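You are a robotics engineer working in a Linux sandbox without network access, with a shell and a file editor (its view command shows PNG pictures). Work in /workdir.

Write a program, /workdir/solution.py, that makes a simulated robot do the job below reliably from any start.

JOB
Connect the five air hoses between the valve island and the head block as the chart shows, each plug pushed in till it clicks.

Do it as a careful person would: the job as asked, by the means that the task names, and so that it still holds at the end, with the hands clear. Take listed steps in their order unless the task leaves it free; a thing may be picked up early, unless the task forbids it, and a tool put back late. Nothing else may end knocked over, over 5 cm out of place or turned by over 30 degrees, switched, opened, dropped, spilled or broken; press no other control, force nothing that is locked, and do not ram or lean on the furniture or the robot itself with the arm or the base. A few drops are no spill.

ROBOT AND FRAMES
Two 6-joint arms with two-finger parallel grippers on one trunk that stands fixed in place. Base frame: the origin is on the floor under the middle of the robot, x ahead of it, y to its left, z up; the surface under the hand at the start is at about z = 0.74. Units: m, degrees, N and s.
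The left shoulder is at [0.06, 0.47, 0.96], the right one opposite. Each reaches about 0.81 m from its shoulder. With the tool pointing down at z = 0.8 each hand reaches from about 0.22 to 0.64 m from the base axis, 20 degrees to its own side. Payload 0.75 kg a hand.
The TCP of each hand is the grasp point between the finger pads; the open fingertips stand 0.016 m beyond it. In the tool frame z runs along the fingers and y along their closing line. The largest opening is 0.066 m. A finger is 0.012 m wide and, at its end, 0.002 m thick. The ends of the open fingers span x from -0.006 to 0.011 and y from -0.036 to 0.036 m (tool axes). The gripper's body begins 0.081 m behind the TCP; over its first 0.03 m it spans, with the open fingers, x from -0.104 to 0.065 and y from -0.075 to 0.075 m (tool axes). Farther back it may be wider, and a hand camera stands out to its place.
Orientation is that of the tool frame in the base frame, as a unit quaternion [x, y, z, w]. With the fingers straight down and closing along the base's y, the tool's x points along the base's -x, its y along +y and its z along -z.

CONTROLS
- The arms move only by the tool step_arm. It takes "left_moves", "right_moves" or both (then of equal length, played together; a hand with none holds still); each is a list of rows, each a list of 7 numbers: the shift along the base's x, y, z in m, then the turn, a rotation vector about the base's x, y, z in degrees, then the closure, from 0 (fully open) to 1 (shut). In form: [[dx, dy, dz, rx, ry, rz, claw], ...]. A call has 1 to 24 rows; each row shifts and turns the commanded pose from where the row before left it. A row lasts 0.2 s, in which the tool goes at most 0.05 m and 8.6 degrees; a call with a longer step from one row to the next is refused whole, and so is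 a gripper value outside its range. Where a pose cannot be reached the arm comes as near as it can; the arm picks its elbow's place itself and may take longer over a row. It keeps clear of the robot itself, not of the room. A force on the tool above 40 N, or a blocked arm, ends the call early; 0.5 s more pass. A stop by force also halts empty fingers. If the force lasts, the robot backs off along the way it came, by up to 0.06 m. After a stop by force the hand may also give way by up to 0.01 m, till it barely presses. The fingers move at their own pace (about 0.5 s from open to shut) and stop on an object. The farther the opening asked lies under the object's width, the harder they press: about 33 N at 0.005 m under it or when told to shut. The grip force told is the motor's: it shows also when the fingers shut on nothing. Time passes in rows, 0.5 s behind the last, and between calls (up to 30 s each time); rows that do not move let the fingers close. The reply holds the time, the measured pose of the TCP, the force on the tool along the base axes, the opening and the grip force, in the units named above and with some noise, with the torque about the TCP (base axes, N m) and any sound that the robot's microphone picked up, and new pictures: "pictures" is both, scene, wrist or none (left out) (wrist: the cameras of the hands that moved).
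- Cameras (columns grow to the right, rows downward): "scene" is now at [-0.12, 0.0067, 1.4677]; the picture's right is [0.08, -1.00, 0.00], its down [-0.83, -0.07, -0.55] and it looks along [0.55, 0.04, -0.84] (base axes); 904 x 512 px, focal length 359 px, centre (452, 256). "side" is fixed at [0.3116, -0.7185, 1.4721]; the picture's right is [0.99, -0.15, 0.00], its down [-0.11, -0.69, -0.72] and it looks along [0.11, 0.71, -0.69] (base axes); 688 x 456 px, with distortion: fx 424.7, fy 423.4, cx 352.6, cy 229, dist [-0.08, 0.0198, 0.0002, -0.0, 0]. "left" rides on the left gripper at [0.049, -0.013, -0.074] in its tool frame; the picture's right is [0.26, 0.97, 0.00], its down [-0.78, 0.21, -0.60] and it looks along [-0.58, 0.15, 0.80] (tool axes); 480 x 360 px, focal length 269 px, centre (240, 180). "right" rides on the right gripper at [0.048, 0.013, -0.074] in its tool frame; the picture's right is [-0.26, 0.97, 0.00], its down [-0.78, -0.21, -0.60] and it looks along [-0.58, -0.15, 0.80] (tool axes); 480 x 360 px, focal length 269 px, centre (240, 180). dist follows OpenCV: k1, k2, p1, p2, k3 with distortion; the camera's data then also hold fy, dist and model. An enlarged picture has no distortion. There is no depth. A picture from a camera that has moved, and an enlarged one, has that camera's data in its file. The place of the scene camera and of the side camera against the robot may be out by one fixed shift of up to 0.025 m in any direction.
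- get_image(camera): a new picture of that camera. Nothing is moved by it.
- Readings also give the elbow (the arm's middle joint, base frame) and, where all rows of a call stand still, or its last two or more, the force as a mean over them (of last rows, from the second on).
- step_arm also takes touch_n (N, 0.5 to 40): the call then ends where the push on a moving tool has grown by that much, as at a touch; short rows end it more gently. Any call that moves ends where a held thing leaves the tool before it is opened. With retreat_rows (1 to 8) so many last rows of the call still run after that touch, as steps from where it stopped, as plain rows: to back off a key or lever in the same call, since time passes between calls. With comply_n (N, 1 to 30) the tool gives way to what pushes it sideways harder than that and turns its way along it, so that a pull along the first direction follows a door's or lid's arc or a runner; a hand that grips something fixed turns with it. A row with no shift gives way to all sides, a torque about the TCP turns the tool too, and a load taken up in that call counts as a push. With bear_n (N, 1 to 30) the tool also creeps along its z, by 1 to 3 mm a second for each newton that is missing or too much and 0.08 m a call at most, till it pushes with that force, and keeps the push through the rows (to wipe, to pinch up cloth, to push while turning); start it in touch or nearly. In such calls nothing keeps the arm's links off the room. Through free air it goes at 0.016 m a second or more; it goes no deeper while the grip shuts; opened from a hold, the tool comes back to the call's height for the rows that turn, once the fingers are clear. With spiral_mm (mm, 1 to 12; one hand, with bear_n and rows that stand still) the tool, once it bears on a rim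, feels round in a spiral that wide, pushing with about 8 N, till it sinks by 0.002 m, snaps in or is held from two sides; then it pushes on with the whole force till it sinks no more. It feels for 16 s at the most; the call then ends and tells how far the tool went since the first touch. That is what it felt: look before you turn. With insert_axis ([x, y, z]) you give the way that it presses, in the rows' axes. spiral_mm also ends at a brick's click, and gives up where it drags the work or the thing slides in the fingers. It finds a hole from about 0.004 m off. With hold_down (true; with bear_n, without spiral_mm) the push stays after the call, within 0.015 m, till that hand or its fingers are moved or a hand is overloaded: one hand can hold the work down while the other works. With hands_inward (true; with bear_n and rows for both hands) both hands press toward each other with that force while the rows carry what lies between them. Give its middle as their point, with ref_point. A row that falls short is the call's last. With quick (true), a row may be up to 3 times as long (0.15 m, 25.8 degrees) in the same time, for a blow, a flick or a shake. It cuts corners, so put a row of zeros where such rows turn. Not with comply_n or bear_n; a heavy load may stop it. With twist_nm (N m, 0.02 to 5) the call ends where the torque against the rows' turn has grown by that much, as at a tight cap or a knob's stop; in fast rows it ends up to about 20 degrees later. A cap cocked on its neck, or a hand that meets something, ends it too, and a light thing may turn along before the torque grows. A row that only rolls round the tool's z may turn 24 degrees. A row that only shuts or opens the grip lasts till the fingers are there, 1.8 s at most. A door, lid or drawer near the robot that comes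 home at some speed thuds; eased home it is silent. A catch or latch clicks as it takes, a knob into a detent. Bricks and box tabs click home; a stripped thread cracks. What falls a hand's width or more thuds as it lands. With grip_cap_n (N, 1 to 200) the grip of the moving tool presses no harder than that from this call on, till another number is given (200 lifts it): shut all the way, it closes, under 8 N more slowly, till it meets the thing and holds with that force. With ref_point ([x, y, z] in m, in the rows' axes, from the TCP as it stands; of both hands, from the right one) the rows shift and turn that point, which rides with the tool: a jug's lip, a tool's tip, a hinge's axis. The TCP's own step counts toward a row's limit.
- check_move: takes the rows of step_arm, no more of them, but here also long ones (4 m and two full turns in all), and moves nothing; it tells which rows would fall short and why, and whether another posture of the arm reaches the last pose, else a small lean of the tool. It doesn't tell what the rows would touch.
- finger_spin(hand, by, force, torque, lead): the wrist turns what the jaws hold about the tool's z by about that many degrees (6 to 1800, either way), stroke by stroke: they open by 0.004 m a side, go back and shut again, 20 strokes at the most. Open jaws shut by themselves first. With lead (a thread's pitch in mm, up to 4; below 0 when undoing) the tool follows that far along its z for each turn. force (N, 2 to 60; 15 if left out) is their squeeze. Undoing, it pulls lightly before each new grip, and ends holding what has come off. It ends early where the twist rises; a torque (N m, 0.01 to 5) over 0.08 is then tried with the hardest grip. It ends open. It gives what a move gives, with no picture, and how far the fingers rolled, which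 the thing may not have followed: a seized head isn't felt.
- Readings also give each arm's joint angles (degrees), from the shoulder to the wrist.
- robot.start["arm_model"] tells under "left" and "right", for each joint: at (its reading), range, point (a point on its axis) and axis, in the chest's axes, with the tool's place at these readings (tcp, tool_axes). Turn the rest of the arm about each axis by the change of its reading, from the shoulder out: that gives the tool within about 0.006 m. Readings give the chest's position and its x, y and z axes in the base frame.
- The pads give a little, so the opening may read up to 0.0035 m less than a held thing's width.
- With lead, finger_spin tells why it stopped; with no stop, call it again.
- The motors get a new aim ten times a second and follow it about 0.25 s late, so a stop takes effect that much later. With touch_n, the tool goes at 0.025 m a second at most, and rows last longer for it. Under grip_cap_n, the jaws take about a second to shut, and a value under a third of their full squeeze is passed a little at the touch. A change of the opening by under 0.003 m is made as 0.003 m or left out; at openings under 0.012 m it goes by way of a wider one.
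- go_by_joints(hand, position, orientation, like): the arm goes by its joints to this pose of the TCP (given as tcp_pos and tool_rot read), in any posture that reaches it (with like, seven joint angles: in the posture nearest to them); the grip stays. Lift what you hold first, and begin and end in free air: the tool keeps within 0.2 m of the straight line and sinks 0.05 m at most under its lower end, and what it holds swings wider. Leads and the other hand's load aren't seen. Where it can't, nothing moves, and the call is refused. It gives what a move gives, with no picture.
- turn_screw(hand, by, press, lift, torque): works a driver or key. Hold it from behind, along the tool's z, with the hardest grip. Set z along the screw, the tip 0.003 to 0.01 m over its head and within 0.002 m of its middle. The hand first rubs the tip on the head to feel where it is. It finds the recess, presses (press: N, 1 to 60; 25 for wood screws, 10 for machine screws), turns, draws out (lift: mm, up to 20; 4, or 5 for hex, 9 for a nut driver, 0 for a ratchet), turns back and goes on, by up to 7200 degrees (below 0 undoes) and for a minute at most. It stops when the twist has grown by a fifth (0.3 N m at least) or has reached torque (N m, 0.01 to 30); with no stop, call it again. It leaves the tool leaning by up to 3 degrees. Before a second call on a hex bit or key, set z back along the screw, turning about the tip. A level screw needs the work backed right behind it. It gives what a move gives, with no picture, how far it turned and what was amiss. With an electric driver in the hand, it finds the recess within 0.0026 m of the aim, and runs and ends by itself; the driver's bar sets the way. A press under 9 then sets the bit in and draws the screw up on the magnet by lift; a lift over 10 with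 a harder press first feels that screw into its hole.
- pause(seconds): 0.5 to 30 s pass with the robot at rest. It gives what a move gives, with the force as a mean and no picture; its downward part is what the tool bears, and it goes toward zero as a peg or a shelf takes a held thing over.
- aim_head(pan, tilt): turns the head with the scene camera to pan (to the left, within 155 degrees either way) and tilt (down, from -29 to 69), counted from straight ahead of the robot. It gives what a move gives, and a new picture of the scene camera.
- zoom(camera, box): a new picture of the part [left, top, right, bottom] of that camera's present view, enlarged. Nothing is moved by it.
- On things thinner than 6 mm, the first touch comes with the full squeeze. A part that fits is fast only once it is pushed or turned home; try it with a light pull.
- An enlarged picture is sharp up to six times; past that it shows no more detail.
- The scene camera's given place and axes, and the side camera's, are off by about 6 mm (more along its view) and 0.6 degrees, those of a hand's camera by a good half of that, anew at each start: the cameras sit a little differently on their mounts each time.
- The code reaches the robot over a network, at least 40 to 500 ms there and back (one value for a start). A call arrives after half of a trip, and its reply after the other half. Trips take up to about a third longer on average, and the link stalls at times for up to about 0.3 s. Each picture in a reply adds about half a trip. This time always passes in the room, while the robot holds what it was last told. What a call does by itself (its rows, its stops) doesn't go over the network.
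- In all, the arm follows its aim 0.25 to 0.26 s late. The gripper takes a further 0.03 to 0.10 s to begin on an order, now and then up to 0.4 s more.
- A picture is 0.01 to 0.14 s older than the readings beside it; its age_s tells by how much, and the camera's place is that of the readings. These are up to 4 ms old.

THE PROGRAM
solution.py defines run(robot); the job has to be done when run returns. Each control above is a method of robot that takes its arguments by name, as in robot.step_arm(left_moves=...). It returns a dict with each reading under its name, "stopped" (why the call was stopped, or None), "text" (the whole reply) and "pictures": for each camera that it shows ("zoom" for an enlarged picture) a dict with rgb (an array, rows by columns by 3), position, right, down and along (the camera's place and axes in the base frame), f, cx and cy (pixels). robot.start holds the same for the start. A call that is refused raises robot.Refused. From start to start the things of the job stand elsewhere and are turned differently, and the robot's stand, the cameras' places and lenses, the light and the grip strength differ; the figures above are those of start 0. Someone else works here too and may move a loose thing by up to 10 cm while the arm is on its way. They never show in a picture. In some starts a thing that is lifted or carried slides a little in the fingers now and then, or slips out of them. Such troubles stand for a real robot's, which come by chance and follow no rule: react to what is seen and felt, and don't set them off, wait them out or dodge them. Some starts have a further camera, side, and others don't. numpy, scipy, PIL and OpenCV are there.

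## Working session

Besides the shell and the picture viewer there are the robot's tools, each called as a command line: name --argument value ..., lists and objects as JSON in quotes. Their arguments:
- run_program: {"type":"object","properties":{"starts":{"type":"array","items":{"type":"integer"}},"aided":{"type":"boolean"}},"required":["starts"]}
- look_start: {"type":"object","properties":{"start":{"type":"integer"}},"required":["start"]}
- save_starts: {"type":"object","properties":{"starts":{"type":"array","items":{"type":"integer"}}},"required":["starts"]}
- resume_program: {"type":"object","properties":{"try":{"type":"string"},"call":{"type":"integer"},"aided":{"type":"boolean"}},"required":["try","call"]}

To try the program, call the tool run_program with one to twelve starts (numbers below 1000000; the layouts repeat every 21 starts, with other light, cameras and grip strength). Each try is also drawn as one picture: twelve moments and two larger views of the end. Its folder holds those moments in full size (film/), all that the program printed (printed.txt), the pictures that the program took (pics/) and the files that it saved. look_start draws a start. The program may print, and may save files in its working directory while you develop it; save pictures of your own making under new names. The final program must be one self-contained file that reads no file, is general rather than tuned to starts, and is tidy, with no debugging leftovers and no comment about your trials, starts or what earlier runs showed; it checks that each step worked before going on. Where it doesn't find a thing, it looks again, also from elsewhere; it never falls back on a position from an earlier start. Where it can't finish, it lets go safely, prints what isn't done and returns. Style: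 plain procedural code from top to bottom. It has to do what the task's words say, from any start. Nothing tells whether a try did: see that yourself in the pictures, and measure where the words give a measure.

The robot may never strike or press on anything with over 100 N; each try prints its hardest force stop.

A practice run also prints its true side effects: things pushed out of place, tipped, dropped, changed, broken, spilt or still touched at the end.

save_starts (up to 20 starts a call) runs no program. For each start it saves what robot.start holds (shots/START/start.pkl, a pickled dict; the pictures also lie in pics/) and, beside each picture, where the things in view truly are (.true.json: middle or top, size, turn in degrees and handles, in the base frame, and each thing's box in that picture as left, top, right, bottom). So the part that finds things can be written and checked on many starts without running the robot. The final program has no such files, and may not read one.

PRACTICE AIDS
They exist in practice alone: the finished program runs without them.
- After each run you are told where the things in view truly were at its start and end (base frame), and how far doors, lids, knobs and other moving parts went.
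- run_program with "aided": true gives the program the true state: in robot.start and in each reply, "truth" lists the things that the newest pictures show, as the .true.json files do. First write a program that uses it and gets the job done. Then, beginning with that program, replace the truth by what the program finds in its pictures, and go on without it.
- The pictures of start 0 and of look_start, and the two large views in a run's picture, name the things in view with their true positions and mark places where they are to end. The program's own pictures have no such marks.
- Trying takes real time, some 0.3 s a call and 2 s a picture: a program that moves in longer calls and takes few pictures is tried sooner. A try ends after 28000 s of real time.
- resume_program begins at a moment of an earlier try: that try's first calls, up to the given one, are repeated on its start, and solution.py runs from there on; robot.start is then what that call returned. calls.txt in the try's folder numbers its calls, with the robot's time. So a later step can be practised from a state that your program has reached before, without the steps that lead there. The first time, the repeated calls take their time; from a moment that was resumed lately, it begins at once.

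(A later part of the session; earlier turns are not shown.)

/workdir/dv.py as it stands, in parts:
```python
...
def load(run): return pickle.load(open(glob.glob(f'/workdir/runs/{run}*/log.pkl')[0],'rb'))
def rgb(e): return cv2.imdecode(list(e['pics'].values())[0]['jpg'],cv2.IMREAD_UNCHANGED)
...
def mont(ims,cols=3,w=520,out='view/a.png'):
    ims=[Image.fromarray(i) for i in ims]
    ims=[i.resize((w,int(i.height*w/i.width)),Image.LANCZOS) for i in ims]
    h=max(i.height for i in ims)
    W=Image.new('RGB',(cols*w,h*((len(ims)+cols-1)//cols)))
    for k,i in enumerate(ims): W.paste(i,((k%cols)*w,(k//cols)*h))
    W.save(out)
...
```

```bash
cd /workdir; cat src/e_fit.py src/f_arm.py
```

```text
# ---------------------------------------------------------------- measuring with edge models

def edge_strength(pic, image, edges, gap):
    ends = project(pic, edges).astype(np.float32)
    run = ends[..., 1, :] - ends[..., 0, :]
    across = (unit(run)[..., ::-1] * np.float32([gap, -gap]))[..., None, :]
    line = ends[..., :1, :] + np.float32([0.125, 0.375, 0.625, 0.875])[:, None] * run[..., None, :]
    step = (sample(image, line + across) - sample(image, line - across)).mean(axis=-2)
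    return np.log1p(np.linalg.norm(step, axis=-1) / 0.15)


def fit_outline(pic, outline, place, frame, shifts, turns, first_gap):
    """Move a model till its edges lie on the picture's: its place, its frame and how clear the edges are.

    The rows of shifts and turns tell how far it may be off; first_gap tells that across the view.
    """
    random = np.random.default_rng(0)
    image = np.log(pic["rgb"].astype(np.float32) + 15)
    spread = block_diag(shifts, turns)
    mean, cover = np.zeros(len(spread)), np.eye(len(spread))
    count = 1200
    for gap in np.geomspace(max(2.0, first_gap * pic["f"] / distance(pic["position"], place)), 1.2, 6):
        soft = cv2.GaussianBlur(image, (0, 0), 0.6 * gap)
        for _ in range(3):
            step = mean @ spread
            edges, weights = outline((pic["position"] - place - step[:3]) @ turn(step[3:]) @ frame)
            trials = random.multivariate_normal(mean, cover, count)
            steps = trials @ spread
            points = edges.reshape(-1, 3) @ (turn(steps[:, 3:]) @ frame).transpose(0, 2, 1) + steps[:, None, :3]
            strength = edge_strength(pic, soft, place + points.reshape(count, -1, 2, 3), gap)
            best = trials[np.argsort(0.05 * (trials ** 2).sum(axis=1) - strength @ weights)[:40]]
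            cover = 0.75 * (best - mean).T @ (best - mean) / len(best) + 0.25 * cover
            mean, count = best.mean(axis=0), 300
    step = mean @ spread
    DEBUG("fit", pic=pic, outline=outline, start=(place, frame), shifts=shifts, turns=turns, first_gap=first_gap, step=step)
    place, frame = place + step[:3], turn(step[3:]) @ frame
    strength = edge_strength(pic, soft, place + edges[None] @ frame.T, gap)[0]
    return place, frame, float(strength @ weights / weights.sum())


def view_shifts(pic, place, across, deep):
    """Shifts of a thing across the line of sight and along it."""
    return frame_along(sight(pic, place), pic["right"]).T * np.array([[deep], [across], [across]])


def round_x(along, radius, angle):
    along, radius, angle = np.broadcast_arrays(along, radius, angle)
    return np.stack([along, radius * np.cos(angle), radius * np.sin(angle)], axis=-1)


def edge_model(*groups):
    """Edges and their weights, from groups of starts, ends and weights."""
    edges = np.concatenate([np.stack([start, end], axis=1) for start, end, _ in groups])
    weights = np.concatenate([np.broadcast_to(weight, len(start)) for start, _, weight in groups])
    return edges[weights > 0], weights[weights > 0]


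def plug_outline(eye):
    """The edges of a plug that show from eye: the eight-sided body, the ferrule behind it and the stem."""
    start = np.radians(22.5 + 45 * np.arange(8))
    end = start + np.pi / 4
    view = np.arctan2(eye[2], eye[1])
    facing = np.cos(start + np.pi / 8 - view)
    seen = facing * np.hypot(eye[1], eye[2]) > PLUG_REST
    ridge = 1.0 * (seen | np.roll(seen, 1))
    from_behind = eye[0] < 0
    flanks = view + np.array([-1.5, 1.5])
    arc = view + np.radians([-80, -40, 0, 40])
    rear, middle, front = (round_x(x, PLUG_RADIUS, start) for x in (BODY_REAR + 0.0006, -0.002, BODY_FRONT))
    return edge_model(
        (rear, middle, ridge),
        (middle, front, ridge),
        (front, round_x(BODY_FRONT, PLUG_RADIUS, end), 1.5 * seen),
        (rear, round_x(BODY_REAR + 0.0006, PLUG_RADIUS, end), 1.0 * (seen | from_behind & (facing > -0.6))),
        (round_x(BODY_REAR, 0.0051, flanks), round_x(-0.022, 0.0042, flanks), 0.7),
        (round_x(BODY_REAR, 0.0052, arc), round_x(BODY_REAR, 0.0052, arc + np.radians(40)), 0.7 * from_behind),
        (round_x(0.017, 0.003, flanks), round_x(0.020, 0.003, flanks), 0.5))


def finger_outline(_eye):
    """The edges of the wide open fingers, in the tool's frame."""
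    steps = np.arange(4)[:, None]
    rear = np.array([0.0085, 0.036, 0.016]) + steps * np.array([0.00195, 0.0024, -0.008])
    front = np.array([-0.001, 0.033, 0.016]) + steps * np.array([-0.0022, 0.0004, -0.008])
    tip = np.linspace([0.0085, 0.033, 0.016], front[0], 3)
    lines = [line * [1, side, 1] for line in (rear, front, tip) for side in (1, -1)]
    return edge_model(*((line[:-1], line[1:], 1.0) for line in lines))


def find_ring(pic, colour, place, frame, reach):
    """The middle of the port ring within reach of place, on the plane of the face, and how clear it is."""
    image, points, in_view = plane_view(pic, place, -frame[:, 1], -frame[:, 2], (reach + 0.013, reach + 0.013))
    response = cv2.GaussianBlur(ring_response(image, colour), (0, 0), 0.7)
    response *= in_view & (np.linalg.norm(points - place, axis=-1) < reach)
    spot = np.unravel_index(response.argmax(), response.shape)
    return points[spot], float(response[spot])


def ring_sights(pic, chroma, place, frame, window):
    """The lines of sight to points on a ring's outer and inner edge, each looked for within a window, and their radii."""
    angles = np.radians(np.arange(0, 360, 9))
    offsets = np.linspace(-window, window, 31)
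    sights, radii = [], []
    for radius, sign in zip(RING_RADII, (-1, 1)):
        points = place + round_x(0.0, radius + offsets, angles[:, None]) @ frame.T
        rise = sign * np.gradient(sample(chroma, project(pic, points)), axis=1)
        peaks = rise.max(axis=1)
        near_peak = abs(np.arange(len(offsets)) - rise.argmax(axis=1)[:, None]) <= 6
        weights = np.maximum(rise - 0.5 * peaks[:, None], 0) * near_peak + 1e-9
        clear = peaks > max(0.5 * np.percentile(peaks, 80), 0)
        edge = np.average(points, axis=1, weights=np.broadcast_to(weights[..., None], points.shape))
        sights.append(sight(pic, edge[clear]))
        radii += [radius] * int(clear.sum())
    return np.vstack(sights), np.array(radii)


def fit_rings(pic, colour, place, frame, offsets, doubt):
    """Fit rings at these offsets along a face: the face's place and frame, and the share of their edges that fit.

    doubt is the angle by which the frame may be off.
    """
    tint = np.float32(TINTS[colour]) - np.float32(np.mean(TINTS[colour]))
    chroma = cv2.GaussianBlur(pic["rgb"].astype(np.float32) @ tint, (0, 0), 1.0)
    step = np.zeros(7)
    for window, noise in ((0.0025, 0.0004), (0.0013, 0.00015), (0.0009, 0.00008)):
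        turned = turn(step[3:6]) @ frame
        finds = [ring_sights(pic, chroma, place + step[:3] + offset * turned[:, 1], turned, window) for offset in offsets]
        sights, radii = (np.concatenate(part) for part in zip(*finds))
        middles = np.repeat(offsets, [len(find[1]) for find in finds])

        def misses(step):
            axes = turn(step[3:6]) @ frame
            eye, rays = (pic["position"] - place - step[:3]) @ axes, sights @ axes
            hits = eye - rays * (eye[0] / rays[:, :1])
            miss = np.hypot(hits[:, 1] - middles, hits[:, 2]) - radii - step[6] * np.sign(radii - np.mean(RING_RADII))
            return np.arcsinh(2 * np.tanh(miss / noise / 2))

        def costs(step):
            return np.r_[misses(step), step[:3] / 0.005, step[3:6] / doubt, step[6] / 0.0002]

        step = least_squares(costs, step, x_scale=[0.001] * 3 + [0.01] * 3 + [0.0001]).x
    DEBUG("rings", pic=pic, start=(place, frame), step=step, offsets=offsets, doubt=doubt, colour=colour)
    return place + step[:3], turn(step[3:6]) @ frame, float((abs(misses(step)) < 1.2).sum() / (80 * len(offsets)))


# ---------------------------------------------------------------- the arms

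def make_arm(start, side):
    """An arm's kinematics and state. Its command is kept as joint angles, the aim."""
    model = start["arm_model"][side]
    chest, axes = np.array(start["chest position"]), np.array(start["chest axes"])
    arm = {
        "side": side,
        "sign": 1 if side == "left" else -1,
        "at": np.radians(model["at"])[JOINTS],
        "limits": np.radians(model["range"])[JOINTS],
        "points": chest + np.array(model["point"])[JOINTS] @ axes,
        "axes": unit(np.array(model["axis"])[JOINTS] @ axes),
        "tcp": chest + np.array(model["tcp"]) @ axes,
        "tool": Rotation.from_matrix((np.array(model["tool_axes"]) @ axes).T).as_matrix(),
        "sag": np.zeros(6),
        "slack": np.zeros(6),
        "opening": WIDE_OPEN,
        "table": TABLE,
    }
    read_arm(arm, start)
    arm["aim"] = arm["q"]
    pic = start["pictures"][side]
    arm["camera"] = {**pic, "position": (pic["position"] - arm["p"]) @ arm["R"],
                     **{axis: pic[axis] @ arm["R"] for axis in CAMERA_AXES}}
    return arm


def forward(arm, q):
    """The TCP's place and rotation at these joint angles, and the Jacobian."""
    rotation, shift, axes, points = np.eye(3), np.zeros(3), [], []
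    for axis, point, joint in zip(arm["axes"], arm["points"], turn(arm["axes"] * (q - arm["at"])[:, None])):
        axes.append(rotation @ axis)
        points.append(rotation @ point + shift)
        rotation = rotation @ joint
        shift = points[-1] - rotation @ point
    p = rotation @ arm["tcp"] + shift
    return p, rotation @ arm["tool"], np.hstack([np.cross(axes, p - np.array(points)), axes]).T


def inverse(arm, p, R, q):
    """The joint angles for a pose, in the posture of q."""
    for _ in range(30):
        at, rotation, jacobian = forward(arm, q)
        miss = np.r_[p - at, turn_vector(R @ rotation.T)]
        step = np.linalg.solve(jacobian.T @ jacobian + 1e-6 * np.eye(6), jacobian.T @ miss)
        q = q + step / max(1.0, abs(step).max() / 0.3)
        if abs(step).max() < 1e-5:
            break
    return q


def within_reach(arm, p, R):
    q = inverse(arm, p, R, arm["at"])
    inside = np.minimum(q - arm["limits"][:, 0], arm["limits"][:, 1] - q).min() > 5 * DEGREE
    return inside and distance(forward(arm, q)[0], p) < 0.001


def read_arm(arm, reply):
    side = arm["side"]
    arm["p"] = np.array(reply[side + "_tcp_pos"])
    arm["R"] = Rotation.from_quat(reply[side + "_tool_rot"]).as_matrix()
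    arm["q"] = inverse(arm, arm["p"], arm["R"], np.radians(reply[side + "_joint angles"])[JOINTS])
    arm["width"] = reply[side + "_gripper_width"]


def drive(robot, arm, aims):
    """Lead the arm's command through these joint angles; the last reply is returned."""
    claw = 1 - arm["opening"] / WIDE_OPEN
    poses = [forward(arm, aim) for aim in (arm["aim"], *aims)]
    rows = []
    for before, after in zip(poses, poses[1:]):
        step = np.r_[after[0] - before[0], np.degrees(turn_vector(after[1] @ before[1].T))]
        parts = int(max(np.linalg.norm(step[:3]) / 0.049, np.linalg.norm(step[3:]) / 8.4)) + 1
        rows += [[*(step / parts).tolist(), claw]] * parts
    rows.append([0.0] * 6 + [claw])
    for first in range(0, len(rows), 24):
        reply = robot.step_arm(**{arm["side"] + "_moves": rows[first:first + 24]}, pictures="none")
        read_arm(arm, reply)
        if reply["stopped"]:
            DEBUG("say", "STOP", reply["stopped"][:150], arm["p"])
            arm["aim"], arm["slack"] = arm["q"], np.zeros(6)
            return reply
    arm["aim"] = aims[-1]
    return reply


def move(robot, arm, p, R, pace=0.035, free=True):
    """Take the TCP straight to a pose, allowing for the joints' sag and friction; False if it was stopped.

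    By how much it misses the pose tells the sag, unless the hand is not free.
    """
    q, aims = arm["aim"] - arm["sag"] - arm["slack"], []
    first_p, first_R, _ = forward(arm, q)
    shift, swing = p - first_p, turn_vector(R @ first_R.T)
    count = int(max(np.linalg.norm(shift) / pace, np.linalg.norm(swing) / (6.5 * DEGREE))) + 1
    for share in np.r_[np.arange(1, count), count - 0.3, count] / count:
        step = inverse(arm, first_p + share * shift, turn(share * swing) @ first_R, q) - q
        q = q + step
        arm["slack"] = arm["slack"] + np.minimum(abs(step) / (0.04 * DEGREE), 1) * (np.sign(step) * PLAY - arm["slack"])
        aims.append(q + arm["sag"] + arm["slack"])
    if drive(robot, arm, aims)["stopped"]:
        return False
    DEBUG("move", side=arm["side"], p=p, R=R, got=(arm["p"], arm["R"]), shift=shift, dq=step, miss=arm["q"] - q, sag=arm["sag"], slack=arm["slack"], free=free)
    if free:
        gains = np.repeat((1.0, 1.0) if np.linalg.norm(shift) > 0.03 else (0.6, 0.3), 3)
        jacobian = forward(arm, q)[2]
        arm["sag"] = arm["sag"] + np.linalg.solve(jacobian, gains * (jacobian @ (q - arm["q"])))
    return True


def set_grip(robot, arm, opening):
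    arm["opening"] = opening
    drive(robot, arm, [arm["aim"]])


def holds_plug(arm):
    return arm["opening"] == 0 and arm["width"] > 0.008


def travel(robot, arm, p, R, height=TABLE + 0.13):
    """Go to a pose by way of a height that clears the blocks and the hoses."""
    rise = height - arm["p"][2]
    if rise > 0.01 and not move(robot, arm, arm["p"] + rise * Z, arm["R"]):
        return False
    if height - p[2] > 0.01 and not move(robot, arm, np.r_[p[:2], height], R):
        return False
    return move(robot, arm, p, R)


def park(robot, arm):
    """Take the hand out of the scene camera's view of the work."""
    travel(robot, arm, np.array([0.33, 0.47 * arm["sign"], 1.0]), hand_rotation())


def calibrate_camera(robot, arm):
    """Correct the hand camera's place by where it sees the open fingers."""
    set_grip(robot, arm, WIDE_OPEN)
    pic = {**arm["camera"], "rgb": robot.get_image(camera=arm["side"])["pictures"][arm["side"]]["rgb"]}
    error, _, score = fit_outline(pic, finger_outline, np.zeros(3), np.eye(3), 0.004 * np.eye(3), np.zeros((1, 3)), 0.003)
    DEBUG("say", "mount", arm["side"], error * 1000, score)
    arm["camera"]["position"] = arm["camera"]["position"] - error
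    return score


def hand_look(robot, arm, points=None):
    """A picture of the hand camera, enlarged about these points if any are given."""
    camera = arm["camera"]
    pose = {"position": arm["p"] + arm["R"] @ camera["position"], **{axis: arm["R"] @ camera[axis] for axis in CAMERA_AXES}}
    if points is None:
        pic = robot.get_image(camera=arm["side"])["pictures"][arm["side"]]
    else:
        pic = robot.zoom(camera=arm["side"], box=box_round({**camera, **pose}, points))["pictures"]["zoom"]
    return {**pic, **pose}
```

```bash
cd /workdir; cat src/g_site.py src/j_run.py
```

```text
# ---------------------------------------------------------------- surveying the work

def scene_look(robot, site, low, high):
    """An enlarged scene picture of this part of the room."""
    pic = robot.zoom(camera="scene", box=box_round(site["view"], corners(low, high)))["pictures"]["zoom"]
    return {**pic, "position": pic["position"] + site["scene_shift"]}


def survey_scene(robot, site):
    """Find both rows of ports and read the chart; the chart's plan, or None."""
    for pan, tilt in ((0, 50), (0, 42), (8, 46), (-8, 46)):
        site["view"] = robot.aim_head(pan=pan, tilt=tilt)["pictures"]["scene"]
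        pic = scene_look(robot, site, (0.48, -0.34, TABLE), (0.62, 0.34, TABLE + 0.08))
        middle = np.array([0.55, 0.0, TABLE + PORT_HEIGHT])
        rows = {block: find_port_row(pic, colour, middle, X, (0.36, 0.08)) for block, colour in RING_COLOURS.items()}
        if min(score for _, score in rows.values()) < FAINTEST_RING:
            continue
        site["rows"] = {block: row for block, (row, _) in rows.items()}
        labels = {block: port_labels(pic, row, block == "valve") for block, row in site["rows"].items()}
        middle = np.mean(list(site["rows"].values()), axis=(0, 1))
        plan = read_chart(scene_look(robot, site, middle + (0.08, -0.29, -0.04), middle + (0.21, 0.29, 0.27)), labels)
        if plan:
            site["view"] = robot.aim_head(pan=0, tilt=55)["pictures"]["scene"]
            return plan
    return None


def row_in_space(pic, row):
    """The middle and the frame of a row of ports, from the lines of sight to them and their pitch."""
    rays = sight(pic, row)
    across = np.eye(3) - rays[:, :, None] * rays[:, None, :]
    system = np.concatenate([across, np.arange(2, -3, -1)[:, None, None] * across], axis=2).reshape(-1, 6)
    middle, step = np.linalg.svd(system)[2][-1].reshape(2, 3)
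    scale = PORT_PITCH / np.linalg.norm(step) * np.sign(middle @ rays[2])
    return pic["position"] + scale * middle, frame_along(np.cross(scale * step, Z), scale * step)


def find_face(robot, arm, colour, middle, frame):
    """Where the middle of a row of ports is for this arm, and how the face's frame appears by its readings."""
    for back, tilt in ((0.10, 30), (0.10, 24), (0.08, 30), (0.13, 30)):
        travel(robot, arm, middle + frame @ (-back, 0, 0.125), frame @ hand_rotation(-0.15 * arm["sign"], tilt * DEGREE))
        pic = hand_look(robot, arm, middle + corners((0, -0.14, -0.06), (0, 0.14, 0.06)))
        row, clear = find_port_row(pic, colour, middle, -Z, (0.16, 0.08))
        if clear < FAINTEST_RING:
            continue
        place, seen, share = fit_rings(pic, colour, *row_in_space(pic, row), PORT_PITCH * np.arange(-2, 3), 5 * DEGREE)
        DEBUG("say", "face", arm["side"], round(clear, 2), round(share, 2), place, np.degrees(turn_vector(frame @ seen.T)))
        if share > 0.3:
            return arm["p"] + frame @ seen.T @ (place - arm["p"]), seen
    return None


def as_seen(arm, port):
    """Where the hand camera, by the arm's readings, will see a port."""
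    return arm["p"] + port["seen"] @ port["frame"].T @ (port["place"] - arm["p"])


def measure_port(arm, pic, port, reach, doubt):
    """Correct a port's place and seen frame by its ring in a hand picture; False if the ring isn't clear."""
    expected = as_seen(arm, port)
    ring, clear = find_ring(pic, port["colour"], expected, port["seen"], reach)
    ring, seen, share = fit_rings(pic, port["colour"], ring, port["seen"], [0.0], doubt)
    DEBUG("say", " ring", round(clear, 2), round(share, 2), (ring - expected) * 1000, np.degrees(turn_vector(port["frame"] @ seen.T)))
    if share < 0.5:
        return False
    port["seen"] = seen
    port["place"] = arm["p"] + port["frame"] @ seen.T @ (ring - arm["p"])
    return True


def survey_block(robot, arm, site, block):
    """Measure each port of a block from the pose in which the hand will bring its plug.

    A port's frame is its true one; seen is that frame as it appears by the arm's readings, which are askew.
    """
    row = site["rows"][block]
    frame = frame_along(np.cross(row[0] - row[-1], Z), Y)
    face = find_face(robot, arm, RING_COLOURS[block], row.mean(axis=0), frame)
    if face is None:
        return None
    place, seen = face[0] + 2 * PORT_PITCH * frame[:, 1], face[1]
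    ports = []
    for index in range(5):
        port = {"place": place, "frame": frame, "seen": seen, "colour": RING_COLOURS[block]}
        for back in (0.06, 0.052, 0.07):
            move(robot, arm, place + frame @ (-back, 0, 0.015), seen @ hand_rotation(tilt=GRASP_TILT))
            pic = hand_look(robot, arm, as_seen(arm, port) + corners((0, -0.028, -0.028), (0, 0.028, 0.028)))
            if measure_port(arm, pic, port, 0.019, 3 * DEGREE):
                break
        else:
            return None
        ports.append(port)
        place, seen = port["place"] - PORT_PITCH * frame[:, 1], port["seen"]
    middle = np.mean([port["place"] for port in ports], axis=0)
    arm["table"] = middle[2] - PORT_HEIGHT
    box = np.array([[0.0, -FACE_HALF_WIDTH, -0.1], [0.1, FACE_HALF_WIDTH, BLOCK_TOPS[block]]])
    return {"ports": ports, "middle": middle, "frame": frame, "box": box}


def block_clearance(site, points):
    return min(clearance((points - block["middle"]) @ block["frame"], block["box"]) for block in site["blocks"].values())


def loose_plugs(robot, site, colour, anchor=None):
    """The loose plugs of a hose that the scene camera sees, from left to right; anchor is its connected end."""
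    site["table_pic"] = scene_look(robot, site, (0.19, -0.48, TABLE), (0.58, 0.45, TABLE))
    return sort_out(site, find_plugs(site["table_pic"], colour, TABLE_MIDDLE, TABLE_HALF_SIZE, 0.09), anchor)


def sort_out(site, plugs, anchor):
    """Of some finds, the one or two that can be the loose ends of one hose."""
    plugs = [plug for plug in plugs if block_clearance(site, plug["centre"][None]) > 0
             and all(distance(plug["centre"], place) > 0.02 for place in site["false_finds"])]
    if anchor is not None:
        return [plug for plug in plugs if distance(plug["centre"], anchor) < HOSE_REACH][:1]
    sets = [[plug] for plug in plugs]
    sets += [pair for pair in itertools.combinations(plugs, 2) if distance(pair[0]["centre"], pair[1]["centre"]) < HOSE_REACH]
    best = max(sets, key=lambda ends: sum(plug["score"] - 0.4 for plug in ends), default=[])
    return sorted(best, key=lambda plug: -plug["centre"][1])


def search_by_hand(robot, arms, site, colour, anchor):
    """Look for a plug with the hand cameras, first under the base plate's edge, which the scene camera can't see."""
    for x, y, tilt in ((0.28, 0.2, -22), (0.28, 0.36, -22), (0.28, 0.06, -22), (0.42, 0.33, -10), (0.42, 0.12, -10)):
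        for arm in arms.values():
            station = np.array([x, y * arm["sign"], TABLE + 0.17])
            if anchor is not None and (station[1] - anchor[1]) * (site["blocks"]["valve"]["middle"][1] + site["blocks"]["head"]["middle"][1] - 2 * anchor[1]) < 0:
                continue
            set_grip(robot, arm, WIDE_OPEN)
            travel(robot, arm, station, hand_rotation(tilt=tilt * DEGREE))
            middle = np.r_[station[:2], arm["table"] + PLUG_REST]
            plugs = sort_out(site, find_plugs(hand_look(robot, arm), colour, middle, (0.14, 0.2), 0.04), anchor)
            park(robot, arm)
            if plugs:
                return plugs
    return []


def free_spot(site, colour, near):
    """A place on the table near this one that is clear of the blocks, the base plate and the other hoses."""
    image, points, _ = plane_view(site["table_pic"], TABLE_MIDDLE, X, Y, TABLE_HALF_SIZE, 0.002)
    balanced = image / white_of(site["table_pic"]["rgb"])
    clutter = np.max([paint(balanced, other) for other in COLOURS if other != colour], axis=0).astype(np.float32)
    valve, head = (site["blocks"][block]["middle"] for block in RING_COLOURS)
    allowed = (points[..., 0] > 0.30) & (points[..., 0] < min(valve[0], head[0]) - 0.08)
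    allowed &= (points[..., 1] < valve[1] + 0.14) & (points[..., 1] > head[1] - 0.18)
    cost = 1.5 * cv2.GaussianBlur(clutter, (0, 0), 6) + np.linalg.norm(points[..., :2] - near[:2], axis=-1) + ~allowed
    return points[np.unravel_index(cost.argmin(), cost.shape)]


# ---------------------------------------------------------------- the job

def next_end(site, plugs, ports):
    """Which loose plug goes to which of the hose's free ports next: the one that drags the other least."""
    if len(ports) == 1:
        return plugs[0], next(iter(ports))
    if len(plugs) == 1:
        between = np.mean([block["middle"] for block in site["blocks"].values()], axis=0)
        return plugs[0], "valve" if plugs[0]["centre"][1] > between[1] else "head"
    if distance(ports["valve"]["place"], plugs[1]["centre"]) < distance(ports["head"]["place"], plugs[0]["centre"]):
        return plugs[0], "valve"
    return plugs[1], "head"


def connect_hose(robot, arms, site, colour, ports):
    """Plug both ends of a hose in; the ports that are still free are left in ports."""
    anchor = None
    site["false_finds"] = []
    for _ in range(12):
        plugs = loose_plugs(robot, site, colour, anchor) or search_by_hand(robot, arms, site, colour, anchor)
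        if not plugs:
            site["false_finds"] = []
            continue
        plug, block = next_end(site, plugs, ports)
        arm = arms[block]
        held = pick_up(robot, arm, site, colour, plug)
        if held and plug_in(robot, arm, site, colour, ports[block], held):
            anchor = ports.pop(block)["place"]
            DEBUG("done", colour, block)
        park(robot, arm)
        if not ports:
            return


def run(robot):
    arms = {"valve": make_arm(robot.start, "left"), "head": make_arm(robot.start, "right")}
    site = {"scene_shift": np.zeros(3), "false_finds": [], "blocks": {}}
    for arm in arms.values():
        calibrate_camera(robot, arm)
        park(robot, arm)

    plan = survey_scene(robot, site)
    DEBUG("say", plan)
    if plan is None:
        print("Not done: the chart and the ports could not be read; no hose is connected.")
        return
    for block, arm in arms.items():
        site["blocks"][block] = survey_block(robot, arm, site, block)
        park(robot, arm)
        if site["blocks"][block] is None:
            print(f"Not done: the ports of the {block} block could not be measured; no hose is connected.")
            return
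    site["scene_shift"] = np.mean([site["blocks"][block]["middle"] - row.mean(axis=0) for block, row in site["rows"].items()], axis=0) * (1, 1, 0)
    DEBUG("say", "shift", site["scene_shift"])

    pic = scene_look(robot, site, (0.19, -0.48, TABLE), (0.58, 0.45, TABLE))
    nearness = {colour: max((plug["centre"][0] for plug in sort_out(site, find_plugs(pic, colour, TABLE_MIDDLE, TABLE_HALF_SIZE, 0.09), None)), default=0.0)
                for colour in COLOURS}
    undone = []
    for colour in sorted(COLOURS, key=nearness.get, reverse=True):
        ports = {block: site["blocks"][block]["ports"][index] for block, index in plan[colour].items()}
        connect_hose(robot, arms, site, colour, ports)
        undone += [f"the {colour} hose at the {block} block" for block in ports]
    print("Not connected: " + ", ".join(undone) + "." if undone else "All five hoses are connected.")
```

```bash
cd /workdir; cat src/h_pick.py src/i_insert.py
```

```text
# ---------------------------------------------------------------- picking a plug up

def gripper_hull():
    """Points on the outside of the gripper as it stands open round a plug, in the tool's frame."""
    levels = np.array([(0.016, -0.001, 0.009, 0.015), (-0.008, -0.008, 0.015, 0.022), (-0.027, -0.014, 0.025, 0.033),
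                       (-0.045, -0.020, 0.035, 0.045), (-0.081, -0.035, 0.035, 0.075), (-0.11, -0.035, 0.035, 0.075)])
    body = [(x, y, z) for z, front, rear, half in levels for x in (front, rear) for y in np.linspace(-half, half, 5)]
    return np.vstack([body, corners((0.05, -0.025, -0.09), (0.07, 0.025, -0.062)), corners((-0.104, -0.03, -0.11), (-0.07, 0.03, -0.081))])


def grasp_pose(plug, grasp, back=0.0):
    """The TCP's pose for a grasp (twist, tilt, lean) with the fingertips just on the table, or so far back from it."""
    relative = hand_rotation(*grasp)
    tips = corners((-0.0048, -0.0095, 0), (0.0048, 0.0095, 0))
    beyond = (PLUG_REST + (tips @ relative[2]).min()) / -relative[2, 2]
    pinch = np.array([FINGER_MIDDLE, 0.0, 0.016 - beyond + back])
    R = plug["frame"] @ relative
    return plug["centre"] - 0.001 * plug["frame"][:, 0] - R @ pinch, R


def grasp_room(site, plug, grasp):
    """How much room the gripper has to spare at a grasp, from the blocks and the robot's base plate."""
    p, R = grasp_pose(plug, grasp)
    hull = p + gripper_hull() @ R.T
    return min(block_clearance(site, hull) - 0.004, clearance(hull, BASE_PLATE) - 0.010)


def fit_for_port(grasp):
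    twist, tilt, lean = grasp
    return abs(twist) < np.pi / 2 and tilt == GRASP_TILT and abs(lean) < 13 * DEGREE


def choose_grasp(arm, site, plug):
    """The plainest grasp that the arm can reach and that has room."""
    twists = np.radians([0, 10, -10, 20, -20, 180, 168, -168])
    leans = np.radians([0, 6, -6, 12, -12, 18, -18, 24, -24, 32, -32])
    options = []
    for grasp in itertools.product(twists, (GRASP_TILT, 10 * DEGREE, 0.0), leans):
        twist, tilt, lean = grasp
        cost = abs(np.sin(twist)) / 0.15 + abs(lean) / 0.15 + 2 * (np.cos(twist) < 0)
        cost += 0 if fit_for_port(grasp) else 4 + 2 * tilt
        options.append((cost - 1000 * min(grasp_room(site, plug, grasp), 0), grasp))
    for _, grasp in sorted(options):
        p, R = grasp_pose(plug, grasp)
        if abs(bearing(-R[:, 0])) < 150 * DEGREE and within_reach(arm, p, R):
            return grasp
    return None


def fit_lying_plug(pic, plug, across, deep):
    turns = plug["frame"].T * np.array([[3], [3], [5]]) * DEGREE
    centre, frame, score = fit_outline(pic, plug_outline, plug["centre"], plug["frame"],
                                       view_shifts(pic, plug["centre"], across, deep), turns, across)
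    DEBUG("say", " lying", round(score, 2), centre, (centre - plug["centre"]) * 1000, np.degrees(turn_vector(frame @ level_frame(bearing(frame[:, 0])).T)))
    return {"centre": centre, "frame": frame, "score": score} if score > 0.6 else None


def spot_plug(robot, arm, colour, plug, reach):
    """The plug of this colour that the hand camera sees nearest to where one is expected, or None."""
    pic = hand_look(robot, arm)
    finds = find_plugs(pic, colour, plug["centre"], (reach + 0.05, reach + 0.05))
    finds = [find for find in finds if distance(find["centre"], plug["centre"]) < reach]
    if not finds:
        return None
    find = max(finds, key=lambda find: find["score"] - 3 * distance(find["centre"], plug["centre"]))
    return fit_lying_plug(pic, find, 0.0015, 0.008)


def close_in(robot, arm, site, colour, plug):
    """Bring the open fingers down round a plug, looking again on the way; the plug and the grasp, or None."""
    set_grip(robot, arm, PLUG_OPEN)
    for _ in range(3):
        grasp = choose_grasp(arm, site, plug)
        DEBUG("say", "grasp", arm["side"], colour, plug["centre"], round(np.degrees(bearing(plug["frame"][:, 0]))), grasp and np.degrees(grasp), grasp and grasp_room(site, plug, grasp))
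        if grasp is None:
            return None
        expected, room = plug, grasp_room(site, plug, grasp)
        travel(robot, arm, *grasp_pose(plug, grasp, 0.10))
        plug = spot_plug(robot, arm, colour, plug, 0.12)
        if plug is None:
            site["false_finds"].append(expected["centre"])
            return None
        if distance(plug["centre"], expected["centre"]) > 0.04 or plug["frame"][:, 0] @ expected["frame"][:, 0] < 0.95:
            continue
        move(robot, arm, *grasp_pose(plug, grasp, 0.045))
        plug = spot_plug(robot, arm, colour, plug, 0.02)
        if plug is None:
            return None
        if grasp_room(site, plug, grasp) < min(room, 0) - 0.005 and choose_grasp(arm, site, plug) != grasp:
            continue
        move(robot, arm, *grasp_pose(plug, grasp, 0.018), pace=0.01)
        plug = fit_lying_plug(hand_look(robot, arm, plug["centre"] + corners([-0.02] * 3, [0.02] * 3)), plug, 0.0025, 0.003)
        if plug is None:
            return None
        move(robot, arm, *grasp_pose(plug, grasp, 0.007), pace=0.005)
        move(robot, arm, *grasp_pose(plug, grasp, -0.0005), pace=0.004, free=False)
        arm["table"] = plug["centre"][2] - PLUG_REST
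        return plug, grasp
    return None


def fit_held_plug(arm, pic, held, slip):
    """The held plug's middle and frame in the tool's frame, or None; it may have slid by slip and turned."""
    R = arm["R"]
    centre, frame, score = fit_outline(pic, plug_outline, arm["p"] + R @ held["centre"], R @ held["frame"],
                                       R.T * np.array([[slip], [0.0005], [slip]]),
                                       R.T * np.array([[1.5], [3000 * slip], [1.5]]) * DEGREE, slip)
    held = {"centre": (centre - arm["p"]) @ R, "frame": frame_along(frame[:, 0] @ R, Y)}
    DEBUG("say", " held", round(score, 2), held["centre"] * 1000, np.degrees([held_tilt(held), held["frame"][1, 0]]), arm["width"])
    return held if score > 0.6 else None


def held_tilt(held):
    return np.arcsin(held["frame"][2, 0])


def well_held(arm, held):
    """Whether the plug alone is between the fingers, deep enough and at an angle fit for its port."""
    along = (FINGER_MIDDLE - held["centre"][0]) / held["frame"][0, 0]
    depth = held["centre"][2] + along * held["frame"][2, 0]
    return arm["width"] < 0.0140 and 13 * DEGREE < held_tilt(held) < 36 * DEGREE and -0.009 < along < 0.003 and depth < 0.0145


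def pick_up(robot, arm, site, colour, plug):
    """Take a plug and lift it; how it is held if that is fit for its port, else it is laid down in the open."""
    found = close_in(robot, arm, site, colour, plug)
    if found is None:
        return None
    plug, grasp = found
    set_grip(robot, arm, 0.0)
    frame = hand_rotation(0, *grasp[1:]).T
    held = {"centre": (plug["centre"] - arm["p"]) @ arm["R"] * (1, 0, 1), "frame": frame_along(frame[:, 0] * np.sign(np.cos(grasp[0])), Y)}
    DEBUG("say", " closed", arm["width"], held["centre"] * 1000)
    move(robot, arm, arm["p"] + 0.05 * Z, arm["R"], pace=0.015)
    if holds_plug(arm) and fit_for_port(grasp):
        measured = fit_held_plug(arm, hand_look(robot, arm, held_corners(arm, held)), held, 0.002)
        if measured and well_held(arm, measured):
            return measured
    lay_down(robot, arm, site, colour, held)
    return None


def held_corners(arm, held):
    box = corners((-0.024, -0.012, -0.011), (0.024, 0.012, 0.011))
    return arm["p"] + (held["centre"] + box @ held["frame"].T) @ arm["R"].T


def lay_down(robot, arm, site, colour, held):
    """Lay whatever plug is in the hand level on a free spot, pointing outward, and let go."""
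    if holds_plug(arm):
        flip = np.sign(-held["frame"][0, 0])
        tilt = np.clip(flip * held_tilt(held), 0, 35 * DEGREE)
        yaw = flip * arm["sign"] * 80 * DEGREE
        above = free_spot(site, colour, arm["p"]) * (1, 1, 0) + (arm["table"] + 0.05) * Z
        DEBUG("say", " lay down", above)
        if abs(yaw - bearing(-arm["R"][:, 0])) > 150 * DEGREE:
            travel(robot, arm, above + 0.08 * Z, hand_rotation(0, tilt))
        travel(robot, arm, above, hand_rotation(yaw, tilt))
        lowest = max(0.017, (hand_rotation(0, tilt) @ -held["centre"])[2] + PLUG_RADIUS)
        move(robot, arm, above - (0.048 - lowest) * Z, hand_rotation(yaw, tilt), pace=0.008, free=False)
    set_grip(robot, arm, PLUG_OPEN)


# ---------------------------------------------------------------- pushing a plug home

def tip_offset(port, held):
    """From the TCP to the plug's tip, when the plug is square to its port."""
    return port["frame"] @ (held["centre"] @ held["frame"] + PLUG_TIP * X)


def port_pose(port, held, gap, offset=np.zeros(3)):
    """The TCP's pose with the plug square to its port and its tip so far before it."""
    return port["place"] + port["frame"] @ (offset - gap * X) - tip_offset(port, held), port["seen"] @ held["frame"].T


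def tip_in_port(arm, port, held):
    """The place of the plug's tip in its port's frame."""
    tip = arm["R"] @ (held["centre"] + PLUG_TIP * held["frame"][:, 0])
    return (arm["p"] + tip - as_seen(arm, port)) @ port["seen"]


def measure_at_port(robot, arm, port, held, slip):
    """Measure the held plug and its port's ring in one picture; how the plug is held, or None."""
    ring = as_seen(arm, port)
    pic = hand_look(robot, arm, np.vstack([held_corners(arm, held), ring + corners((0, -0.014, -0.014), (0, 0.014, 0.014))]))
    measure_port(arm, pic, port, 0.008, 0.3 * DEGREE)
    return fit_held_plug(arm, pic, held, slip)


def line_up(robot, arm, port, held):
    """Bring the plug square and close before its port; how it is held, or None if that is no longer fit."""
    slip = 0.002
    for _ in range(4):
        if tip_in_port(arm, port, held)[0] > -0.035:
            move(robot, arm, *port_pose(port, held, 0.042), pace=0.015)
        for gap in (0.028, 0.016):
            move(robot, arm, *port_pose(port, held, gap), pace=0.005)
            measured = measure_at_port(robot, arm, port, held, slip) if holds_plug(arm) else None
            if measured is None or not well_held(arm, measured):
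                return None
            held, slip = measured, 0.001
        askew = np.linalg.norm(turn_vector(port_pose(port, held, 0)[1] @ arm["R"].T))
        DEBUG("say", " lined", tip_in_port(arm, port, held) * 1000, np.degrees(askew))
        if np.linalg.norm(tip_in_port(arm, port, held)[1:]) < 0.003 and askew < 3 * DEGREE:
            return held
    return None


def press(robot, arm, port, held, offset, lead, force):
    """Push the plug along its port's axis with about this force, through the joints' springiness; True at the click."""
    q = inverse(arm, *port_pose(port, held, -tip_in_port(arm, port, held)[0] - 0.001 * np.sign(force), offset), arm["q"])
    for slant in np.arange(0, 0.8, 0.05):
        push = force * port["frame"] @ (X - slant * arm["sign"] * Y)
        torques = forward(arm, q)[2].T @ np.r_[push, np.cross(tip_offset(port, held), push)]
        aim = q + lead + torques / STIFFNESS
        if distance(forward(arm, aim)[0], arm["p"]) < LONGEST_LEAD:
            break
    reply = drive(robot, arm, [(arm["aim"] + aim) / 2, aim])
    DEBUG("press", force, tip_in_port(arm, port, held) * 1000, reply)
    return "snap" in reply["text"] or "click" in reply["text"]


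def push_home(robot, arm, port, held, offset):
    """Lead the lined-up plug into its port and push harder and harder; True if it clicked."""
    for gap in (0.011, 0.007, 0.004, 0.0015, -0.001, -0.004):
        move(robot, arm, *port_pose(port, held, gap, offset), pace=0.003, free=gap > 0.001)
        DEBUG("say", " step", tip_in_port(arm, port, held) * 1000)
    lead = arm["sag"] + arm["slack"]
    for force in (2, 4, 7, 10, 13, 16, 19, 22, 25, 28):
        if press(robot, arm, port, held, offset, lead, force):
            press(robot, arm, port, held, offset, arm["sag"], 0)
            return True
        if not holds_plug(arm) or force >= 7 and tip_in_port(arm, port, held)[0] < 0.003:
            break
    press(robot, arm, port, held, offset, arm["sag"], 0)
    return False


def plug_in(robot, arm, site, colour, port, held):
    """Carry the held plug to its port, push it home and let go; False if it had to be laid down again."""
    travel(robot, arm, *port_pose(port, held, 0.05))
    for offset in 0.0012 * np.array([0 * Z, 0 * Z, Z, -Z, Y, -Y]):
        lined_up = line_up(robot, arm, port, held) if holds_plug(arm) else None
        if lined_up is None:
            break
        held = lined_up
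        if push_home(robot, arm, port, held, offset):
            set_grip(robot, arm, PLUG_OPEN)
            move(robot, arm, arm["p"] - 0.04 * arm["R"][:, 2], arm["R"], pace=0.012)
            return True
        move(robot, arm, *port_pose(port, held, 0.015, offset), pace=0.005, free=False)
    move(robot, arm, *port_pose(port, held, 0.05), pace=0.015)
    lay_down(robot, arm, site, colour, held)
    return False
```

```bash
cd /workdir; ls runs runs/* | head -60; cat dv.py; cat mont.py; ls shots/0 shots/0/pics
```

```text
runs:
002_start0
003_start0
004_start0
005_start0
006_start21
006_start22
006_start23
006_start24
006_start25
006_start26
006_start27
006_start28
006_start29
006_start30
006_start31
006_start32
007_start0
008_start0
009_start0
010_start0
011_start0
011_start33
011_start34
012_start0
012_start33
012_start34
012_start35

runs/002_start0:
calls.txt
film
film.png
pics
printed.txt
solution.py

runs/003_start0:
calls.txt
film
film.png
log.pkl
pics
printed.txt
solution.py

runs/004_start0:
calls.txt
film
film.png
log.pkl
pics
printed.txt
solution.py

runs/005_start0:
calls.txt
film
film.png
log.pkl
import pickle,glob,cv2,numpy as np,os,sys
from PIL import Image
for f in sorted(glob.glob('/workdir/src/*.py')): exec(open(f).read())
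def DEBUG(*a,**k): pass
np.set_printoptions(precision=3,suppress=True,linewidth=200)
for f in ('view/a.png','view/b.png'):
    if os.path.exists(f): os.remove(f)
def load(run): return pickle.load(open(glob.glob(f'/workdir/runs/{run}*/log.pkl')[0],'rb'))
def rgb(e): return cv2.imdecode(list(e['pics'].values())[0]['jpg'],cv2.IMREAD_UNCHANGED)
def fpic(L,ev): return {**ev['cam'],'rgb':rgb(L[ev['n']])}
def drawn(L,E,n,gam=.65,k=2):
    im=rgb(L[n]);im=(255*(im/255.)**gam).astype('uint8')
    if im.shape[1]>500:k=1
    im=cv2.resize(im,None,fx=k,fy=k,interpolation=cv2.INTER_CUBIC)
    for ev in E:
        if ev['kind']=='fit' and ev['n']==n:
            for e in project(ev['cam'],ev['edges'])*k-.5:
                cv2.line(im,tuple((e[0]*16).astype(int)),tuple((e[1]*16).astype(int)),(0,255,255),1,cv2.LINE_AA,4)
    cv2.putText(im,str(n),(5,35),0,1.2,(255,0,255),2)
    return im
def mont(ims,cols=3,w=520,out='view/a.png'):
    ims=[Image.fromarray(i) for i in ims]
    ims=[i.resize((w,int(i.height*w/i.width)),Image.LANCZOS) for i in ims]
    h=max(i.height for i in ims)
    W=Image.new('RGB',(cols*w,h*((len(ims)+cols-1)//cols)))
    for k,i in enumerate(ims): W.paste(i,((k%cols)*w,(k//cols)*h))
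    W.save(out)
if __name__=='__main__':
    ims=[]
    for a in sys.argv[1:]:
        if '_' in a: L,E=load(a)
        elif '-' in a:
            lo,hi=map(int,a.split('-'));ims+=[drawn(L,E,n) for n in range(lo,min(hi+1,len(L))) if L[n]['pics']]
        else: ims.append(drawn(L,E,int(a)))
    c=2 if len(ims)<=4 else 3 if len(ims)<=9 else 4
    mont(ims,c,1560//c if c>2 else 700)
import sys
from PIL import Image
out=sys.argv[1]; cols=int(sys.argv[2]); w=int(sys.argv[3]); fs=sys.argv[4:]
ims=[Image.open(f).convert('RGB') for f in fs]
ims=[i.resize((w,int(i.height*w/i.width)),Image.LANCZOS) for i in ims]
h=max(i.height for i in ims)
W=Image.new('RGB',(cols*w,h*((len(ims)+cols-1)//cols)))
for k,i in enumerate(ims): W.paste(i,((k%cols)*w,(k//cols)*h))
W.save(out)
shots/0:
pics
start.pkl

shots/0/pics:
000_left.json
000_left.png
000_left.true.json
000_right.json
000_right.png
000_right.true.json
000_scene.json
000_scene.png
000_scene.true.json
000_side.json
000_side.png
000_side.true.json
```

View /workdir/start0/pics/000_scene.png

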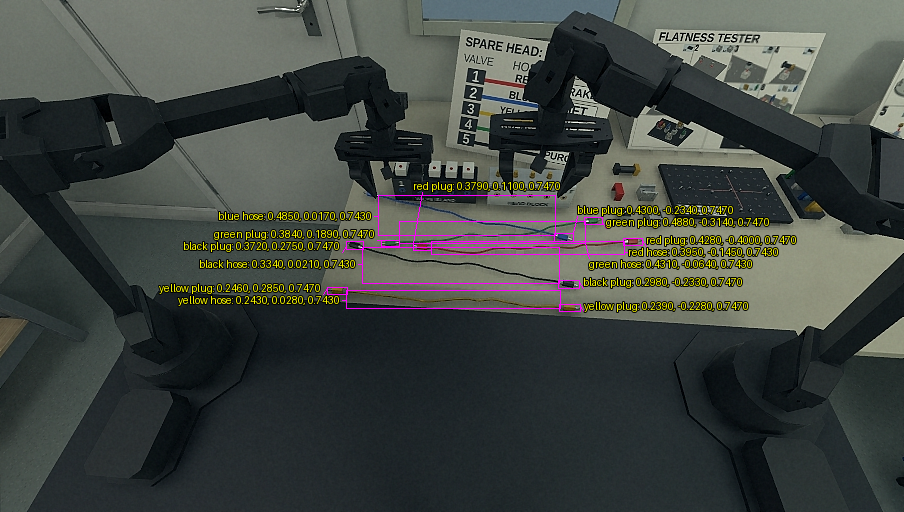

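```bash
cd /workdir; python3 - <<'E'
import json,glob
for s in range(20):
    T={}
    for f in glob.glob(f'shots/{s}/pics/*.true.json'):
        d=json.load(open(f))
        L=d if isinstance(d,list) else d.get('things',d)
        for t in L:
            T[(t['name'],tuple(t.get('centre',t.get('top',[0]))))]=t
    out=[]
    for c in ('blue','green','red','black','yellow'):
        P=sorted([t for (n,_),t in T.items() if n==c+' plug'],key=lambda t:-t['centre'][1])
        out.append(c[:3]+' '+' '.join('(%.2f,%+.2f)'%tuple(t['centre'][:2]) for t in P))
    print(s,' | '.join(out))
    if s==0: print(set(n for n,_ in T))
E
ls runs/012_start35/film runs/012_start0/film
```

```text
0 blu (0.54,+0.27) (0.43,-0.23) | gre (0.38,+0.19) (0.49,-0.31) | red (0.38,+0.11) (0.43,-0.40) | bla (0.37,+0.28) (0.30,-0.23) | yel (0.25,+0.28) (0.24,-0.23)
{'blue hose', 'yellow hose', 'blue plug', 'green plug', 'black hose', 'red plug', 'yellow plug', 'red hose', 'black plug', 'green hose'}
1 blu (0.43,+0.37) (0.49,-0.14) | gre (0.40,+0.31) (0.38,-0.20) | red (0.36,+0.25) (0.34,-0.27) | bla (0.29,+0.30) (0.27,-0.21) | yel (0.27,+0.39) (0.22,-0.12)
2 blu (0.44,+0.16) (0.45,-0.35) | gre (0.39,+0.24) (0.41,-0.28) | red (0.33,+0.23) (0.34,-0.28) | bla (0.29,+0.27) (0.26,-0.23) | yel (0.26,+0.11) (0.31,-0.39)
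3 blu (0.46,+0.23) (0.44,-0.28) | gre (0.38,+0.24) (0.48,-0.27) | red (0.33,+0.15) (0.38,-0.36) | bla (0.30,+0.27) (0.26,-0.24) | yel (0.22,+0.25) (0.22,-0.26)
4 blu (0.35,+0.17) (0.44,-0.34) | gre (0.42,+0.28) (0.49,-0.23) | red (0.37,+0.29) (0.32,-0.22) | bla (0.30,+0.21) (0.39,-0.30) | yel (0.26,+0.20)
5 blu (0.52,+0.27) (0.47,-0.24) | gre (0.49,+0.15) (0.41,-0.36) | red (0.34,+0.27) (0.34,-0.25) | bla (0.29,+0.20) (0.22,-0.30) | yel (0.31,+0.13) (0.31,-0.38)
6 blu (0.48,+0.22) (0.49,-0.30) | gre (0.41,+0.22) (0.38,-0.29) | red (0.51,+0.10) (0.41,-0.40) | bla (0.31,+0.28) (0.31,-0.24) | yel (0.27,+0.15) (0.26,-0.36)
7 blu (0.43,+0.25) (0.49,-0.26) | gre (0.47,+0.20) (0.43,-0.31) | red (0.34,+0.14) (0.41,-0.36) | bla (0.46,+0.12) (0.34,-0.38) | yel (0.33,+0.29) (0.27,-0.22)
8 blu (0.52,+0.25) (0.49,-0.27) | gre (0.39,+0.21) (0.40,-0.30) | red (0.32,+0.15) (0.35,-0.36) | bla (0.29,+0.22) (0.28,-0.29) | yel (0.24,+0.21) (0.24,-0.30)
9 blu (0.50,+0.21) (0.46,-0.30) | gre (0.43,+0.29) (0.39,-0.22) | red (0.34,+0.23) (0.34,-0.28) | bla (0.30,+0.29) (0.27,-0.22) | yel (0.22,+0.16) (0.24,-0.36)
10 blu (0.48,+0.27) (0.50,-0.24) | gre (0.47,+0.21) (0.36,-0.28) | red (0.35,+0.17) (0.44,-0.33) | bla (0.43,+0.28) (0.32,-0.22) | yel (0.23,+0.32) (0.22,-0.19)
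11 blu (0.49,+0.20) (0.48,-0.31) | gre (0.41,+0.15) (0.38,-0.36) | red (0.36,+0.15) (0.32,-0.36) | bla (0.33,+0.26) (0.36,-0.25) | yel (0.22,+0.12) (0.28,-0.39)
12 blu (0.52,+0.28) (0.49,-0.24) | gre (0.47,+0.22) (0.48,-0.30) | red (0.30,+0.12) (0.41,-0.38) | bla (0.36,+0.23) (0.31,-0.28) | yel (0.27,+0.16) (0.22,-0.36)
13 blu (0.53,+0.24) (0.47,-0.27) | gre (0.45,+0.13) (0.44,-0.38) | red (0.34,+0.25) (0.34,-0.26) | bla (0.43,+0.23) (0.41,-0.28) | yel (0.22,+0.28) (0.22,-0.23)
14 blu (0.49,+0.26) (0.48,-0.25) | gre (0.47,+0.15) (0.36,-0.36) | red (0.33,+0.16) (0.40,-0.35) | bla (0.35,+0.23) (0.36,-0.28) | yel (0.21,+0.27) (0.21,-0.24)
15 blu (0.50,+0.27) (0.45,-0.25) | gre (0.46,+0.19) (0.39,-0.32) | red (0.34,+0.26) (0.35,-0.25) | bla (0.25,+0.31) (0.29,-0.20) | yel (0.24,+0.16) (0.33,-0.34)
16 blu (0.51,+0.30) (0.46,-0.21) | gre (0.41,+0.24) (0.40,-0.27) | red (0.33,+0.29) (0.34,-0.23) | bla (0.31,+0.20) (0.33,-0.32) | yel (0.24,+0.32) (0.24,-0.20)
17 blu (0.45,+0.29) (0.43,-0.22) | gre (0.50,+0.32) (0.48,-0.20) | red (0.30,+0.34) (0.20,-0.15) | bla (0.35,+0.34) (0.36,-0.18) | yel (0.22,+0.21) (0.28,-0.30)
18 blu (0.43,+0.18) (0.52,-0.33) | gre (0.38,+0.22) (0.43,-0.29) | red (0.34,+0.24) (0.34,-0.27) | bla (0.28,+0.22) (0.27,-0.29) | yel (0.23,+0.13) (0.26,-0.38)
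19 blu (0.49,+0.28) (0.42,-0.23) | gre (0.41,+0.23) (0.38,-0.28) | red (0.32,+0.16) (0.34,-0.35) | bla (0.28,+0.25) (0.30,-0.27) | yel (0.23,+0.26) (0.22,-0.25)
runs/012_start0/film:
00_0s.png
01_13s.png
02_29s.png
03_55s.png
04_76s.png
05_98s.png
06_118s.png
07_140s.png
08_166s.png
09_206s.png
10_245s.png
11_277s.png

runs/012_start35/film:
00_0s.png
01_15s.png
02_41s.png
03_60s.png
04_79s.png
05_97s.png
06_124s.png
07_151s.png
08_179s.png
09_211s.png
10_263s.png
11_301s.png
```

```bash
cd /workdir; python3 - <<'E'
from dv import *
ims=[]
for run in ('012_start0','012_start33','012_start34','012_start35'):
    L,E=load(run)
    ns=[e['n'] for e in L if e['call'][0]=='zoom' and e['call'][1]['camera']=='scene']
    print(run,ns)
    for n in (ns[2],ns[-1]):
        im=rgb(L[n]); ims.append((255*(im/255.)**.7).astype('uint8'))
mont(ims,2,900)
E
```

```text
012_start0 [8, 9, 39, 40, 78, 124]
012_start33 [8, 9, 39, 40, 61, 99, 125, 163]
012_start34 [8, 9, 39, 40, 67, 105, 143]
012_start35 [8, 9, 39, 40, 78, 98, 136, 152, 183]
```

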